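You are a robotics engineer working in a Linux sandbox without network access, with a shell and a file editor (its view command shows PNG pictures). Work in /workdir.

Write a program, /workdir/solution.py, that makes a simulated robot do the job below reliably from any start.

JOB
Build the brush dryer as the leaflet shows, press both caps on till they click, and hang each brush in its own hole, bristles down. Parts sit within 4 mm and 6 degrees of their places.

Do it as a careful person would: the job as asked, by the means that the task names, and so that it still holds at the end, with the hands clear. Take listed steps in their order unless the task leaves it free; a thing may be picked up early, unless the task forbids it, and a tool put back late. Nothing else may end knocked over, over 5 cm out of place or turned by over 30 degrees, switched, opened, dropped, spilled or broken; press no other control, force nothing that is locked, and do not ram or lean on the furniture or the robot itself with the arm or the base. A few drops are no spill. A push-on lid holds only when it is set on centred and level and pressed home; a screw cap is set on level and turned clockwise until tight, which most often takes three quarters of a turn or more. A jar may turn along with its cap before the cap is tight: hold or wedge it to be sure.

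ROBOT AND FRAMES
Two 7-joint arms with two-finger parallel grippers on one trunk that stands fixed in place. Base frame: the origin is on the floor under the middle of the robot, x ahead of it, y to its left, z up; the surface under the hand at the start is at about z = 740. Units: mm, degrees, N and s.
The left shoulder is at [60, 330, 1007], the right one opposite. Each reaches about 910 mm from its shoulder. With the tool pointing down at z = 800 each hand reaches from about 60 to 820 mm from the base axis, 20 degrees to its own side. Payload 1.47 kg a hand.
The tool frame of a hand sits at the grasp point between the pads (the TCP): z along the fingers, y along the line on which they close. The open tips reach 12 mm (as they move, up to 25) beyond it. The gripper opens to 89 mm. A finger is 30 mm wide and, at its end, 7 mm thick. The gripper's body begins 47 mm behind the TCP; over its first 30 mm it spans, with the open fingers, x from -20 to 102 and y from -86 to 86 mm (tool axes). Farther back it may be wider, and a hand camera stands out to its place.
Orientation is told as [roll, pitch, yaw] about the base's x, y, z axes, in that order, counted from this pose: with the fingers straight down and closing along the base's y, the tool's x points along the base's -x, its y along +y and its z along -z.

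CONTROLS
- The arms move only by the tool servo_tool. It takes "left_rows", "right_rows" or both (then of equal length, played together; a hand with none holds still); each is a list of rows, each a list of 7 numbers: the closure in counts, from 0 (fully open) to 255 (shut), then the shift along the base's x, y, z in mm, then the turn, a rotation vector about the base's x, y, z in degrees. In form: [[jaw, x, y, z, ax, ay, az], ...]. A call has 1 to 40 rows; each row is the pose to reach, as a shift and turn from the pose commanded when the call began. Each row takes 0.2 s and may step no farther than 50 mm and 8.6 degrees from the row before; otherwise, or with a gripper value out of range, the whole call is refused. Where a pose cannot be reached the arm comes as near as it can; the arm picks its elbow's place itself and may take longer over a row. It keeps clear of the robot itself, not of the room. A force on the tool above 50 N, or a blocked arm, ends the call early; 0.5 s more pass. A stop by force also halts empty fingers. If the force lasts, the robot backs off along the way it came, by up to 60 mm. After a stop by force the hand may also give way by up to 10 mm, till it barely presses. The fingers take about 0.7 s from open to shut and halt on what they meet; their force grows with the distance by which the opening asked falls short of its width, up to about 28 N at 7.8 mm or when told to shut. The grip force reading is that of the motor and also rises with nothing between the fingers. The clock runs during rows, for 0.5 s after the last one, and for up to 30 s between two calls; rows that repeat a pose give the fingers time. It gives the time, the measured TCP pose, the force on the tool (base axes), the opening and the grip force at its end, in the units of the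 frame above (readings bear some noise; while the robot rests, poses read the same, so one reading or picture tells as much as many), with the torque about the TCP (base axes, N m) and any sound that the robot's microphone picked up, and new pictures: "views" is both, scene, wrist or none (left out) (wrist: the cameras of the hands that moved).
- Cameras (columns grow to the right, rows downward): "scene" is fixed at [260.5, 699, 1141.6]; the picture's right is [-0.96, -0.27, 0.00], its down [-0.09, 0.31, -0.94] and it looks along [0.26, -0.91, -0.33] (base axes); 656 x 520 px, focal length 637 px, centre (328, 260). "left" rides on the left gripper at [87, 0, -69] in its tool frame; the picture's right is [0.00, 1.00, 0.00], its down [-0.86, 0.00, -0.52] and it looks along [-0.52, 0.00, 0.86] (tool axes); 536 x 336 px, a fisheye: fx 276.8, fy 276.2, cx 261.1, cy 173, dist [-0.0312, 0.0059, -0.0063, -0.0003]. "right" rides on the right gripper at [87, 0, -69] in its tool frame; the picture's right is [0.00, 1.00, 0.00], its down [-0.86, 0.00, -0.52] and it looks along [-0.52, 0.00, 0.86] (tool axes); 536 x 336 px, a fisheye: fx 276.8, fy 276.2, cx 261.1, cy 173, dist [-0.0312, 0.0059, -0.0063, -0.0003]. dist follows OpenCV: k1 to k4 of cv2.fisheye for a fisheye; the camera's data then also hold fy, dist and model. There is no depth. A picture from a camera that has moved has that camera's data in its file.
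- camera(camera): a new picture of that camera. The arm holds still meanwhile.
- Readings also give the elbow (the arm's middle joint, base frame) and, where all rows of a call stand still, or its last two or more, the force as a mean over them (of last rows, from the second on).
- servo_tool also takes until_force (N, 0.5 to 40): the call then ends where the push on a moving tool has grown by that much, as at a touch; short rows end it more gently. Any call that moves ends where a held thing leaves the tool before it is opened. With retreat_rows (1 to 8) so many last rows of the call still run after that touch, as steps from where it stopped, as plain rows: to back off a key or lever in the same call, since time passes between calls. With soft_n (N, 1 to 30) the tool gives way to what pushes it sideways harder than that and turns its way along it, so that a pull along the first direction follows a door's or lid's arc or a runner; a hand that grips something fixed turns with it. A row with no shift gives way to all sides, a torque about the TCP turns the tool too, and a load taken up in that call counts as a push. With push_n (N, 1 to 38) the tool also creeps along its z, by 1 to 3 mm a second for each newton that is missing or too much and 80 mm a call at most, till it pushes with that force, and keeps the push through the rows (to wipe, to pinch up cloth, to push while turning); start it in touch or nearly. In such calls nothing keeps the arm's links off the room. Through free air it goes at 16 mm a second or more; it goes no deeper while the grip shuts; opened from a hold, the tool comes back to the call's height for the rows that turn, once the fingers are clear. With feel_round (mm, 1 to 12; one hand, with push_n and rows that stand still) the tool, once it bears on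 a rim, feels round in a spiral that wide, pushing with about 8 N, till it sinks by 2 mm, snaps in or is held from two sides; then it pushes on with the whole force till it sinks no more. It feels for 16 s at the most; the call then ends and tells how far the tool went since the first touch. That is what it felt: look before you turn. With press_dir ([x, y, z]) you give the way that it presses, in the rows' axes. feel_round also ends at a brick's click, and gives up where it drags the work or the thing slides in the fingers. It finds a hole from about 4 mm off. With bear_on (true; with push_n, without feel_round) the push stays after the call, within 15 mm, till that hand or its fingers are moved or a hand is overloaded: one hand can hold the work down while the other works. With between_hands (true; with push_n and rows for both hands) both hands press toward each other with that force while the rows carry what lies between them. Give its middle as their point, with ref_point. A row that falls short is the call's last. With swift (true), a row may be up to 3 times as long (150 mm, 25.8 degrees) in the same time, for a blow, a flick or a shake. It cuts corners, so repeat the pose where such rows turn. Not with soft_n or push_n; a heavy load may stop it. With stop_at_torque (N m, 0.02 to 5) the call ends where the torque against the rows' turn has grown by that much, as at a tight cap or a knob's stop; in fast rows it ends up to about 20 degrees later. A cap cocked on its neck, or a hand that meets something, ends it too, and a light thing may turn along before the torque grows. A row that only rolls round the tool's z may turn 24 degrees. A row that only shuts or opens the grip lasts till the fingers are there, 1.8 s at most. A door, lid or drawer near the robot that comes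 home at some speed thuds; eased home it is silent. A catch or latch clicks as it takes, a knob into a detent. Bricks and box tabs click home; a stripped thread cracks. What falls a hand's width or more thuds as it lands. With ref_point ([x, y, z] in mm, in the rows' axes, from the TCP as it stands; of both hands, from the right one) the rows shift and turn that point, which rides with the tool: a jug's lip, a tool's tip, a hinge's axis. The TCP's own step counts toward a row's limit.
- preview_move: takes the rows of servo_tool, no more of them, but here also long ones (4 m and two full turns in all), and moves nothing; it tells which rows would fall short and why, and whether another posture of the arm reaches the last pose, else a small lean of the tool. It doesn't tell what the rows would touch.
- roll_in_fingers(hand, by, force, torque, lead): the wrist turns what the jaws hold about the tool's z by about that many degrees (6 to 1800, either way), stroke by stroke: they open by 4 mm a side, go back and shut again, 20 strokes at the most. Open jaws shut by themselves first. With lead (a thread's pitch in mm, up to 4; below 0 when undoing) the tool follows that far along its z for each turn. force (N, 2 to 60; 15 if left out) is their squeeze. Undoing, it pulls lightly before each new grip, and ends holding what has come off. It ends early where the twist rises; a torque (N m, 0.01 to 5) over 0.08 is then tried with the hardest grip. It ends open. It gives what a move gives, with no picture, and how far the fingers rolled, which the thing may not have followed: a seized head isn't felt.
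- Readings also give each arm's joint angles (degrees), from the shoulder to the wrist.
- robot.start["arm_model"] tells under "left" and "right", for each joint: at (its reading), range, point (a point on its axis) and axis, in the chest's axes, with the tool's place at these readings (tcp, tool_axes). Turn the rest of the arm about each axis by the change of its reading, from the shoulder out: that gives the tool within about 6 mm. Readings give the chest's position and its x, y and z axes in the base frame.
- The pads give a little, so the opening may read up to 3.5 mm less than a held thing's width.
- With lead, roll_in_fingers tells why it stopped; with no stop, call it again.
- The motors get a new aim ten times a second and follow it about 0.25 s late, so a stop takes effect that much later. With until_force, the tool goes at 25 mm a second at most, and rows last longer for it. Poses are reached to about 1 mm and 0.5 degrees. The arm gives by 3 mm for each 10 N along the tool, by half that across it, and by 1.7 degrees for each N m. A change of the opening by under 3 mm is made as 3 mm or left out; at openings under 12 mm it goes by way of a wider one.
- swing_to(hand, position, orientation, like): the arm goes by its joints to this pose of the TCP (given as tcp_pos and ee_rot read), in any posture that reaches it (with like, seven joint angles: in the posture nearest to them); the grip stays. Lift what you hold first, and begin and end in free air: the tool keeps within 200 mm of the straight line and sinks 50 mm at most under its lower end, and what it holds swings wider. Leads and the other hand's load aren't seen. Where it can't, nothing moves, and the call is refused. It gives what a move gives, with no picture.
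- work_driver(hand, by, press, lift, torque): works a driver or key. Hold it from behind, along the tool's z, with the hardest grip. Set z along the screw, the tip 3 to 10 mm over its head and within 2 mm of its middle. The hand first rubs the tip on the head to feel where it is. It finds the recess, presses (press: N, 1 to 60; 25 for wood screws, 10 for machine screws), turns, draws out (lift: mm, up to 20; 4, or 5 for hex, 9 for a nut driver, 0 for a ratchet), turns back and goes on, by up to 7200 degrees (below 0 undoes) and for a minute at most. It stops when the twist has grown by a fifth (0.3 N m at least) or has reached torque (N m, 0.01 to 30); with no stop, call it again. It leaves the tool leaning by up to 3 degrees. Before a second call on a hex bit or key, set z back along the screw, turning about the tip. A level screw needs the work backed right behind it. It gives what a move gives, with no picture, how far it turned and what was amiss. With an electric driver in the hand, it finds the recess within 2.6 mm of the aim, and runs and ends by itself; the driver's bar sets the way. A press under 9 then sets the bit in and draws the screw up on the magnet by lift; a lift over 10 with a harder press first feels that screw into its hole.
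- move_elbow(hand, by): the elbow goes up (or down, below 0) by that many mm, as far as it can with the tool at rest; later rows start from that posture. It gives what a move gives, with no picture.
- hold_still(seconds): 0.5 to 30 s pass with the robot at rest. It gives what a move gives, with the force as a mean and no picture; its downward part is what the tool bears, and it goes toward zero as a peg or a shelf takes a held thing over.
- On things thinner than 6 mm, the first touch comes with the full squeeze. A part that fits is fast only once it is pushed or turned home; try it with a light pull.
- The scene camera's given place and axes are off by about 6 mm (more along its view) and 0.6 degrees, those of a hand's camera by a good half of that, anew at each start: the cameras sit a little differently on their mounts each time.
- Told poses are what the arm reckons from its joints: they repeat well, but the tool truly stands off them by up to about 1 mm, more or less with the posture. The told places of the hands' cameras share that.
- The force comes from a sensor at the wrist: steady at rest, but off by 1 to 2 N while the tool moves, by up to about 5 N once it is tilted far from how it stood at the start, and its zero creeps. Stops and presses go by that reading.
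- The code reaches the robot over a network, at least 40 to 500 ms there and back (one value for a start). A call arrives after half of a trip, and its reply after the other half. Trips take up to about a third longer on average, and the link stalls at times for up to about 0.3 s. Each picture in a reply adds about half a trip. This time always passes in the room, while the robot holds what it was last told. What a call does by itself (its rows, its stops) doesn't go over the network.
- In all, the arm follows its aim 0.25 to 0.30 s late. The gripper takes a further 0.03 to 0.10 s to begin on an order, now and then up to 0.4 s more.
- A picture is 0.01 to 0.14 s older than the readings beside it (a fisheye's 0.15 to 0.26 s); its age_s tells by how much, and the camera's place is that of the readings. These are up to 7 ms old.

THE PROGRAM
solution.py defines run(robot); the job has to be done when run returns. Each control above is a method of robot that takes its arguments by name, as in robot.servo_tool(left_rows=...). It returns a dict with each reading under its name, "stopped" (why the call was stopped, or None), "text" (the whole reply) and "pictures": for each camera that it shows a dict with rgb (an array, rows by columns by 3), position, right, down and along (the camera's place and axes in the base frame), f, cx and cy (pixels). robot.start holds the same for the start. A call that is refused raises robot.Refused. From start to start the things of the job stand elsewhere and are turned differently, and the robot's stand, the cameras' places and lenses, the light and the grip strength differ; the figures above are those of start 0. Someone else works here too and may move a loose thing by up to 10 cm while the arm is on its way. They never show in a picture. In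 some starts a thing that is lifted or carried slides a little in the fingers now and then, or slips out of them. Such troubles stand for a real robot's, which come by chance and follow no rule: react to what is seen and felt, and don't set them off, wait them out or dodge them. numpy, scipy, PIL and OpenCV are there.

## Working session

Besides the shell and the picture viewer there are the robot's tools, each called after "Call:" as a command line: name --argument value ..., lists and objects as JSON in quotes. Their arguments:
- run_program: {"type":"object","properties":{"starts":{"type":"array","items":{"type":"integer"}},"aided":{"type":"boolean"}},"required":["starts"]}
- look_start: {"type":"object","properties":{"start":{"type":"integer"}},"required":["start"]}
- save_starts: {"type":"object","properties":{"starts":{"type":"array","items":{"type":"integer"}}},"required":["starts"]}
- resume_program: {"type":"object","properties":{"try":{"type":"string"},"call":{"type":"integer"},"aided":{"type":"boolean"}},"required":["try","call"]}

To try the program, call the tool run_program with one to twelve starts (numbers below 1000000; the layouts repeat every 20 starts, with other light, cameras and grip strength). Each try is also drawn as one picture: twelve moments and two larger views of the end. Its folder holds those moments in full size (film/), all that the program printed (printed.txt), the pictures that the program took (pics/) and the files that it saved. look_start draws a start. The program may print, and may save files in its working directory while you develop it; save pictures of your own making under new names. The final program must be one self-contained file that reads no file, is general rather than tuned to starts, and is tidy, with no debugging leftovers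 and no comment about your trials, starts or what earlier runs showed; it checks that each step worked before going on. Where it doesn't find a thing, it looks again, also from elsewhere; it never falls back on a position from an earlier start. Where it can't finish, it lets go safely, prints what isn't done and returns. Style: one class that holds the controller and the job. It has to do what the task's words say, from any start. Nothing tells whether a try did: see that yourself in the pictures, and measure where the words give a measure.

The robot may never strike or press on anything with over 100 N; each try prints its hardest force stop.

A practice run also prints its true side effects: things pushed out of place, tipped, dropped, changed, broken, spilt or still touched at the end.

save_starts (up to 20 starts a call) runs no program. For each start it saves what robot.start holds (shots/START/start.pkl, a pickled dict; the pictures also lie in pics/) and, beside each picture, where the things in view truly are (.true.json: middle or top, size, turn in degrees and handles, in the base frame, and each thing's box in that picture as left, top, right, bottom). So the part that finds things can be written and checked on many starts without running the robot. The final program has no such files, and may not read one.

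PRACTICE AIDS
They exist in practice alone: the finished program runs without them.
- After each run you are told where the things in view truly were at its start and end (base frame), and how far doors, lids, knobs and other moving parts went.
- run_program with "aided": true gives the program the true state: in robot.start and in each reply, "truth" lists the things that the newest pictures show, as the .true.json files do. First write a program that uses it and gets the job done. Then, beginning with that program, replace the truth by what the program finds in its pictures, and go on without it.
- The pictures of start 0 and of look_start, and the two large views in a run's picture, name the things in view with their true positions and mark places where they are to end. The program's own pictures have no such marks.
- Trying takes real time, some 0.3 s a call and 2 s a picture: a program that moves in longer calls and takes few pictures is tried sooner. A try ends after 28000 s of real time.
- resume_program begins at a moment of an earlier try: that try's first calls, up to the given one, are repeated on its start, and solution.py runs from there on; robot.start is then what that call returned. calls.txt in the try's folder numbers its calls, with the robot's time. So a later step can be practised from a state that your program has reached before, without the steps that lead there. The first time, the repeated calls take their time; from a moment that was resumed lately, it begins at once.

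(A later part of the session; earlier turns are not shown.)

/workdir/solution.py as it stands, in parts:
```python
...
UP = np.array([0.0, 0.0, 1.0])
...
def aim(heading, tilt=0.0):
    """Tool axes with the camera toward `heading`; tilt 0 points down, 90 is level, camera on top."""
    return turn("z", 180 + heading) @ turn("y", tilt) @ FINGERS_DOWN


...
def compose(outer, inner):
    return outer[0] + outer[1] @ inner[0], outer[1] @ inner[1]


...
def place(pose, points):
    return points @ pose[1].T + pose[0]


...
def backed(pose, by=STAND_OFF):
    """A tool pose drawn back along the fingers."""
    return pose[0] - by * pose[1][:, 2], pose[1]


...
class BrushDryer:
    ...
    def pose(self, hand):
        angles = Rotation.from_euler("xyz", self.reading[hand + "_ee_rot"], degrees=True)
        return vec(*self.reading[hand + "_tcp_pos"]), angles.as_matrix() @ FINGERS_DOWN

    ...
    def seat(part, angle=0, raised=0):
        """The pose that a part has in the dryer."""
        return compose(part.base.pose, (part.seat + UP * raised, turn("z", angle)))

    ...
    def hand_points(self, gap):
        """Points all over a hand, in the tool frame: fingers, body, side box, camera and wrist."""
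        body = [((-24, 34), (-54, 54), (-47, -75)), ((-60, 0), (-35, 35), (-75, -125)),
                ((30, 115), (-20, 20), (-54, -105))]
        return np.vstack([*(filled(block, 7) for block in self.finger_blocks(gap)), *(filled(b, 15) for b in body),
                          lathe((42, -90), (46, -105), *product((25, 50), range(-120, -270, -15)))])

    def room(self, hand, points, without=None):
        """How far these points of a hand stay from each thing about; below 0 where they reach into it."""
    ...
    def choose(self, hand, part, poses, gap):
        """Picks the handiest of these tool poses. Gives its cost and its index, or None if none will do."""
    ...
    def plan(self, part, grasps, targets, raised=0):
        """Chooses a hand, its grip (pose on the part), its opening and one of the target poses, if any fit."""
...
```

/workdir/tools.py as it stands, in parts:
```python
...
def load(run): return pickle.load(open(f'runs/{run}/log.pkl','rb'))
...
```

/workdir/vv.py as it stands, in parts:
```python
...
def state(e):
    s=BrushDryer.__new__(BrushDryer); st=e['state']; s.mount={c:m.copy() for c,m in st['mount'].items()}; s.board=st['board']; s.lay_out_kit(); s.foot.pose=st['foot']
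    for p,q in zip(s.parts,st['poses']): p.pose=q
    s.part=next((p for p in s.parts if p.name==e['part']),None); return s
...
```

```bash
cd /workdir && cp final_035.py solution.py; grep -n -A200 "RATTLE confirm red brush" runs/037_start236/full.txt | grep -v "board True" | cut -c1-185 | head -62
```

```text
86:[667 848.0] RATTLE confirm red brush 58
87-[667 848.0] match left cap 0.02 moved [ 2.  -4.1 -0.1] err [ 59.8   0.2 101.8] tilt 90 in seat [ 2.1 -4.4 -1.9]
88-[667 848.0] TROUBLE RuntimeError: it is not seen in its seat
89-[668 849.7] ===== purple brush
90-[668 849.7] plan purple brush ('left', 11, array([-16. ,   0. ,  43.4]), array([ 1., -0., -0.]), array([-0., -0., -1.]), array([ 1. ,  0.1, -0. ]))
91-[674 856.0] base purple brush left 0.58 moved [-1.   2.4  0. ] err [-0.1 -0.9  0.5] tilt 0 rel [54.   1.1 90.5] [ 0.1 -0.1 -0. ]
92-[681 864.2] match purple brush 0.87 moved [-0.1 -0.3 -0. ] err [ 0.7 -0.2 -0. ] tilt 90 in seat 
93-[690 881.0]      >> heard: thud
94-[690 881.0] TROUBLE RuntimeError: DROP from [-27.  24. 189.]
95-[711 905.6] match left cap 0.03 moved [ 3.  -1.7  0.3] err [ 59.8  -7.3 102.2] tilt 90 in seat [ 4.  -4.3 -1.6]
96-[733 931.9] examine left cap False [0.35, 0.42] False
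98-[812 1024.8] examine left cap True [0.69, 0.72] (array([ -14.4, -107.4,    9.4]), array([0.2, 1. , 0. ]), '[-0.3  0.1  0.4] tilt 90')
99-[812 1024.8]   lies [(array([-13., -99.,   9.]), -12.0, 90)] found
100-[812 1024.8] match right cap 0.02 moved [-2.6 -6.4 -0.4] err [ 65.9 -26.1 103.3] tilt 90 in seat [-0.9 -8.3 -0.8]
101-[831 1059.3] examine right cap False [0.4, 0.42] False
103-[916 1167.0] examine right cap True [0.82] (array([-10.2, 121.7,   9.4]), array([ 1., -0., -0.]), '[ 0.1 -0.2 -0.6] tilt 90')
104-[916 1167.0] match pink brush 0.84 moved [ 0.7  2.1 -0.1] err [ 1.3 -1.1 -1. ] tilt 0 in seat [ 1.5 -0.8 -1.7]
105-[916 1167.0] match black brush 0.8 moved [-0.1  1.1 -0.4] err [ 1.1 -2.8 -1.4] tilt 0 in seat [ 1.2 -2.5 -2. ]
106-[916 1167.0] match teal brush 0.75 moved [ 0.1  0.8 -0.3] err [ 1.1 -2.5 -0.8] tilt 0 in seat [ 1.3 -2.2 -1.3]
107-[916 1167.0] match red brush 0.81 moved [-0.1  1.4 -0.1] err [ 0.8  0.  -0.2] tilt 0 in seat [ 1.   0.4 -1.1]
108-[916 1167.0] ===== left cap
109-[939 1199.0] examine left cap True [0.67, 0.67] (array([ -14.9, -107.1,    9.4]), array([0.2, 1. , 0. ]), '[-0.1  0.3  0.4] tilt 90')
110-[939 1199.0] plan left cap None
111-[939 1199.0] LAY DOWN left cap
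112-[939 1199.0] plan left cap ('right', 11, array([-19.5,   0. ,  -2.7]), array([ 0.9, -0. ,  0.5]), array([ 0.1,  0.5, -0.9]), array([-0. ,  0.5, -0.9]))
113-[947 1230.0] match left cap 1.0 moved [ 0.3 -0.2 -0. ] err [0.  0.1 0.4] tilt 90 in seat 
114-[951 1236.8] TROUBLE NoneType: None
115-[953 1243.0] lower -5.5 F [0.9, 1.3, -0.6] off goal [ 1.  -0.9 -0. ]
116-[955 1247.1] ===== left cap
117-[977 1273.1] examine left cap True [0.91] (array([-89.4,  -8.9,   9.7]), array([-0.,  1.,  0.]), '[ 0.4 -0.2 -0.3] tilt 90')
118-[977 1273.1] plan left cap None
119-[977 1273.1] LAY DOWN left cap
120-[977 1273.1] plan left cap ('left', 11, array([-18. ,   0. ,   8.5]), array([ 1.,  0., -0.]), array([-0.,  0., -1.]), array([ 0., -0., -1.]))
121-[982 1287.8] match left cap 0.86 moved [-0.2 -0.2 -0. ] err [ 0.2 -0.4 -0.3] tilt 90 in seat 
122-[986 1294.8] TROUBLE NoneType: None
123-[988 1301.8] lower -6.2 F [0.0, 0.3, -0.3] off goal [-0.3 -0.  -0. ]
124-[990 1305.0] ===== left cap
125-[1008 1324.7] examine left cap True [0.82] (array([-79.4,  -0.9,   9.4]), array([-1. ,  0.1,  0. ]), '[-0.1 -0.2 -0.6] tilt 90')
126-[1008 1324.7] plan left cap None
127-[1008 1324.7] LAY DOWN left cap
128-[1008 1324.7] plan left cap ('right', 11, array([-18. ,   0. ,   8.5]), array([ 1.,  0., -0.]), array([-0., -0., -1.]), array([ 0., -0., -1.]))
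129-[1019 1346.9] match left cap 0.83 moved [-0.1 -0.3 -0. ] err [-0.2 -0.6 -0.6] tilt 90 in seat 
130-[1023 1353.9] TROUBLE NoneType: None
131-[1025 1359.2] lower -7.1 F [0.9, 1.7, -0.4] off goal [ 0.  -0.4 -0. ]
132-[1027 1362.5] ===== left cap
133-[1049 1388.3] examine left cap True [0.85] (array([-79.2,  -0.4,   9.2]), array([-1.,  0., -0.]), '[0.1 0.1 0.2] tilt 90')
134-[1049 1388.3] plan left cap None
135-[1049 1388.3] LAY DOWN left cap
136-[1049 1388.3] plan left cap ('right', 11, array([-18. ,   0. ,   8.5]), array([ 1.,  0., -0.]), array([ 0.,  0., -1.]), array([ 0., -0., -1.]))
137-[1060 1409.1] match left cap 0.89 moved [-0.2 -0.3 -0. ] err [-0.1 -0.3  0.2] tilt 90 in seat 
138-[1064 1416.5] TROUBLE NoneType: None
139-[1066 1421.8] lower -6.9 F [0.7, 1.6, -0.7] off goal [ 0.  -0.2 -0. ]
140-[1068 1425.8] ===== left cap
141-[1090 1451.3] examine left cap False [0.03, 0.03] False
143-[1166 1545.1] examine left cap True [0.88] (array([-23.8, -71. ,   9.6]), array([-0.8,  0.6, -0. ]), '[ 0.2 -0.5 -0.4] tilt 90')
144-[1166 1545.1] plan left cap None
145-[1166 1545.1] LAY DOWN left cap
146-[1166 1545.1] plan left cap ('left', 5, array([-19.5,   0. ,  24.9]), array([ 0.9,  0. , -0.5]), array([ 0.4, -0.3, -0.9]), array([ 0.5,  0. , -0.9]))
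147-[1176 1573.6] match left cap 1.0 moved [-0.2 -0.8 -0. ] err [ 0.  -1.3 -0.5] tilt 90 in seat 
148-[1180 1580.5] TROUBLE NoneType: None
149-[1183 1588.9] lower -5.3 F [0.5, 0.3, 0.5] off goal [-0.1 -0.  -0. ]
150-[1185 1592.1] ===== left cap
```

```bash
cd /workdir && grep -n "heard" runs/037_start236/full.txt | cut -c1-120; grep -n -B4 "fingers met something" runs/037_start231/full.txt | cut -c1-200
```

```text
31:[234 272.4]      >> heard: snap
41:[298 353.6]      >> heard: snap
73:[532 657.9]      >> heard: pop
84:[654 806.3]      >> heard: pop
85:[656 819.0]      >> heard: thud
93:[690 881.0]      >> heard: thud
34-[250 362.0] examine right cap True [0.69, 0.7] (array([-168.4,    7. ,   -7.8]), array([0., 0., 1.]), '[-0.6  0.1 -0.4] tilt 0')
35-[250 362.0] plan right cap ('right', 11, array([ 0.,  0., 29.]), array([ 0.,  0., -1.]), array([-0., -0., -1.]), array([ 0.,  0., -1.]))
36-[259 388.8] base right cap right 0.84 moved [ 0.4  0.4 -0. ] err [ 0.6 -0.1  0.3] tilt 0 rel [55.8 -0.2 90.5] [ 0.2 -0.2  0. ]
37-[265 396.4] match right cap 0.82 moved [-0.1  0.5 -0. ] err [-0.7  0.6 -0.5] tilt 0 in seat 
38:[267 401.8] TROUBLE RuntimeError: the fingers met something
```

```bash
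cd /workdir && cmp solution.py final_035.py; sed -n 70,86p runs/037_start236/full.txt | grep -v "board True" | cut -c1-170; cat > z13.py <<'E'
from vv import *
L=load('037_start236'); st=pickle.load(open('shots/16/start.pkl','rb'))
class R: start=st
E=[e for e in L if e['tag']=='take' and e['part']=='left cap' and e['n']>900][:4]
for e in E:
    s=state(e); s.robot=R; s.reading=e['read']
    for p in s.caps:
        if p.pose is None: continue
        out=[]
        for extra in ([],[(80,60,13.5,22.5)],[(80,65,13.5,21)],[(80,70,13.5,20)]):
            g=s.plan(p,p.grasps+extra,[s.seat(p,a) for a in p.turns],p.home-2)
            out.append(g and (g.hand,g.play,tuple(((g.target[1]@g.grip[1])[:,2]).round(1).tolist())))
        print(e['n'],p.name,p.pose[0]-s.board[0],p.pose[1][:,2],out,flush=True)
E
python3 z13.py
```

```text
[508 613.6] match red brush 0.91 moved [-0.1 -1.  -0. ] err [-0.2 -1.  -0. ] tilt 90 in seat 
[519 631.5] TROUBLE RuntimeError: DROP from [ 56. -19. 185.]
[520 633.1] ===== red brush
[532 657.9]      >> heard: pop
[535 659.1] RATTLE survey red brush 16
[605 730.5] examine red brush True [0.74] (array([ 55.1, -17.9, 104.2]), array([-0., -0.,  1.]), '[-0.1  0.1  0.7] tilt 0')
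[605 730.5]   lies [(array([ 55., -18., 122.]), -7.0, 0)] found
[628 758.4] match left cap 1.0 moved [ 0.3 -1.2 -0.9] err [ 0.9 -0.6 -1.1] tilt 0 in seat [ 0.1 -0.3 -1.8]
[628 758.4] match right cap 0.97 moved [ 1.3 -1.  -0.3] err [ 0.7 -0.9 -1.3] tilt 0 in seat [ 0.6  0.5 -0.4]
[628 758.4] match pink brush 0.84 moved [-2.7 -1.6 -0.3] err [ 0.7 -1.4 -0.9] tilt 0 in seat [-0.1 -0.6 -1.6]
[628 758.4] match black brush 0.83 moved [-0.1 -1.7 -0.4] err [ 1.2 -2.1 -1. ] tilt 0 in seat [ 0.4 -1.3 -1.6]
[628 758.4] match teal brush 0.72 moved [-1.2 -0.8 -0.4] err [ 1.  -1.5 -0.5] tilt 0 in seat [ 0.2 -0.6 -1. ]
[628 758.4] match red brush 0.83 moved [ 0.   0.4 -0.8] err [ 0.   0.4 -0.1] tilt 0 in seat [ 0.1  1.4 -1. ]
[654 806.3]      >> heard: pop
[656 819.0]      >> heard: thud
[667 848.0] RATTLE confirm red brush 58
947 left cap [ -14.9 -107.1    9.4] [0.2 1.  0. ] [None, None, None, None]
947 right cap [-10.2 121.7   9.4] [ 1. -0. -0.] [None, None, None, None]
982 left cap [-89.4  -8.9   9.7] [-0.  1.  0.] [None, None, None, None]
982 right cap [-10.2 121.7   9.4] [ 1. -0. -0.] [None, None, None, None]
1019 left cap [-79.4  -0.9   9.4] [-1.   0.1  0. ] [None, None, None, None]
1019 right cap [-10.2 121.7   9.4] [ 1. -0. -0.] [None, None, None, None]
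1060 left cap [-79.2  -0.4   9.2] [-1.  0. -0.] [None, None, None, None]
1060 right cap [-10.2 121.7   9.4] [ 1. -0. -0.] [None, None, None, None]
```

```bash
cd /workdir; cmp solution.py final_035.py && sed -n 640,660p runs/037_start236/calls.txt | tr '\n' ';'; echo; cat > z14.py <<'E'
from vv import *
L=load('037_start236'); st=pickle.load(open('shots/16/start.pkl','rb'))
for e in L:
    if 500<e['n']<680 and e['tag']!='survey':
        print(e['n'],e['tag'],[(t['centre'],t['tilt']) for t in e['truth'] if 'post cap' in t['name']])
class R: start=st
e=[e for e in L if e['tag']=='take' and e['n']==1019][0]
s=state(e); s.robot=R; s.reading=e['read']; p=s.caps[0]
for tilt,h,d in ((60,13.5,22.5),(65,13.5,22),(70,13.5,21),(75,13.5,20),(88.5,13,18)):
    grips=[backed((UP*h,aim(sp,tilt)),d) for sp in p.spins]
    pts=s.hand_points(30); rooms=[s.room('left',place(compose(p.pose,g),pts),p).min() for g in grips]
    i=int(np.argmax(rooms)); pts=s.hand_points(26)
    lv=[s.room('left',place(compose(s.seat(p,a,6.5),grips[i]),pts),p).min() for a in p.turns]
    print(tilt,h,d,'take room',round(max(rooms),1),s.choose('left',p,[compose(p.pose,g) for g in grips],30),'leave room',round(max(lv),1),s.choose('left',p,[compose(s.seat(p,a,6.5),grips[i]) for a in p.turns],26))
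E
python3 z14.py
```

```text
640 777.9 s servo_tool;641 780.2 s servo_tool;642 782.4 s servo_tool;643 784.6 s servo_tool;644 786.8 s servo_tool;645 788.1 s servo_tool;646 788.9 s servo_tool;647 790.1 s servo_tool;648 791.2 s hold_still;649 791.2 s camera;650 792.4 s hold_still;651 792.5 s camera;652 805.1 s hold_still;653 805.2 s camera;654 806.3 s hold_still;655 806.4 s camera;656 819.0 s hold_still;657 819.0 s camera;658 820.2 s hold_still;659 820.2 s camera;660 832.9 s hold_still;
501 measure_base [([573.0, 163.0, 861.0], 0), ([573.0, -74.0, 861.0], 0)]
508 take [([573.0, 163.0, 861.0], 0), ([573.0, -74.0, 861.0], 0)]
593 examine [([573.0, 162.0, 861.0], 0), ([574.0, -73.0, 862.0], 0)]
599 examine [([573.0, 162.0, 861.0], 0), ([574.0, -73.0, 862.0], 0)]
605 examine [([573.0, 162.0, 861.0], 0), ([574.0, -73.0, 862.0], 0)]
616 inspect [([573.0, 162.0, 861.0], 0), ([574.0, -73.0, 862.0], 0)]
628 inspect [([573.0, 162.0, 861.0], 0), ([574.0, -73.0, 862.0], 0)]
667 confirm [([516.0, 157.0, 758.0], 90), ([506.0, -54.0, 757.0], 90)]
674 measure_base [([516.0, 157.0, 758.0], 90), ([506.0, -54.0, 757.0], 90)]
60 13.5 22.5 take room -0.3 None leave room 4.2 (np.float64(20.13749742971564), 25)
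65 13.5 22 take room 0.3 None leave room 3.8 (np.float64(23.449848093729393), 26)
70 13.5 21 take room 0.5 (np.float64(65.52780625069296), 36) leave room 3.5 None
75 13.5 20 take room 0.7 (np.float64(63.61310714834481), 36) leave room 3.5 None
88.5 13 18 take room 2.0 (np.float64(51.33197416927882), 36) leave room 3.5 None
```

Call:
run_program --starts '[242,256]'

```text
start 242: the program ran to its end; ended at 940 s after 672 calls; force stops 0; side effects: none; picture: runs/038_start242/film.png
truly, at the start (base frame, mm): brush rail middle [530.0, 45.0, 765.0], turned -90.0 degrees; square post middle [464.0, 130.0, 802.0], turned -90.0 degrees; square post middle [464.0, -40.0, 802.0], turned -90.0 degrees; pink blush brush middle [550.0, -162.0, 769.0], turned -90.0 degrees; black buffing brush middle [553.0, 296.0, 768.0], turned -90.0 degrees; teal contour brush middle [552.0, 212.0, 767.0], turned -90.0 degrees; red concealer brush middle [555.0, -204.0, 766.0], turned -90.0 degrees; purple blending brush middle [554.0, 254.0, 765.0], turned -90.0 degrees; yellow liner brush middle [558.0, -120.0, 764.0], turned -90.0 degrees; post cap middle [404.0, -124.0, 749.0], turned -84.0 degrees; post cap middle [409.0, 244.0, 749.0], turned 92.0 degrees; green work board middle [568.0, 45.0, 756.0], turned -90.0 degrees; dryer foot middle [623.0, 45.0, 761.0], turned -90.0 degrees
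truly, at the end (base frame, mm): brush rail middle [623.0, 45.0, 845.0], turned -90.0 degrees; square post middle [623.0, 163.0, 808.0], turned -89.0 degrees; square post middle [624.0, -73.0, 808.0], turned -89.0 degrees; pink blush brush middle [622.0, 133.0, 866.0], turned -114.0 degrees; black buffing brush middle [622.0, 98.0, 869.0], turned -98.0 degrees; teal contour brush middle [623.0, 62.0, 868.0], turned -70.0 degrees; red concealer brush middle [622.0, 28.0, 870.0], turned -96.0 degrees; purple blending brush middle [624.0, -7.0, 870.0], turned -96.0 degrees; yellow liner brush middle [623.0, -42.0, 873.0], turned -125.0 degrees; post cap middle [624.0, -73.0, 861.0], turned -83.0 degrees; post cap middle [623.0, 163.0, 861.0], turned -125.0 degrees
The dryer is built and all brushes hang in it.

start 256: the program ran to its end; ended at 949 s after 580 calls; force stops 0; side effects: none; picture: runs/038_start256/film.png
truly, at the start (base frame, mm): brush rail middle [480.0, 45.0, 765.0], turned -90.0 degrees; square post middle [414.0, 130.0, 802.0], turned -90.0 degrees; square post middle [414.0, -40.0, 802.0], turned -90.0 degrees; pink blush brush middle [500.0, -162.0, 769.0], turned -90.0 degrees; black buffing brush middle [503.0, 296.0, 768.0], turned -90.0 degrees; teal contour brush middle [502.0, 212.0, 767.0], turned -90.0 degrees; red concealer brush middle [505.0, -204.0, 766.0], turned -90.0 degrees; purple blending brush middle [504.0, 254.0, 765.0], turned -90.0 degrees; yellow liner brush middle [508.0, -120.0, 764.0], turned -90.0 degrees; post cap middle [388.0, -128.0, 756.0], turned 133.0 degrees; post cap middle [494.0, -300.0, 749.0], turned -117.0 degrees; green work board middle [518.0, 45.0, 756.0], turned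 -90.0 degrees; dryer foot middle [573.0, 45.0, 761.0], turned -90.0 degrees; dryer leaflet middle [819.0, 31.0, 873.0], turned -81.0 degrees
truly, at the end (base frame, mm): brush rail middle [573.0, 46.0, 845.0], turned -90.0 degrees; square post middle [573.0, 163.0, 808.0], turned -90.0 degrees; square post middle [573.0, -72.0, 808.0], turned -90.0 degrees; pink blush brush middle [573.0, 133.0, 866.0], turned -95.0 degrees; black buffing brush middle [573.0, 98.0, 869.0], turned -87.0 degrees; teal contour brush middle [573.0, 63.0, 868.0], turned -70.0 degrees; red concealer brush middle [574.0, 28.0, 870.0], turned -96.0 degrees; purple blending brush middle [573.0, -7.0, 870.0], turned -96.0 degrees; yellow liner brush middle [574.0, -42.0, 873.0], turned -125.0 degrees; post cap middle [573.0, 163.0, 861.0], turned 134.0 degrees; post cap middle [573.0, -72.0, 861.0], turned -117.0 degrees
The dryer is built and all brushes hang in it.
```

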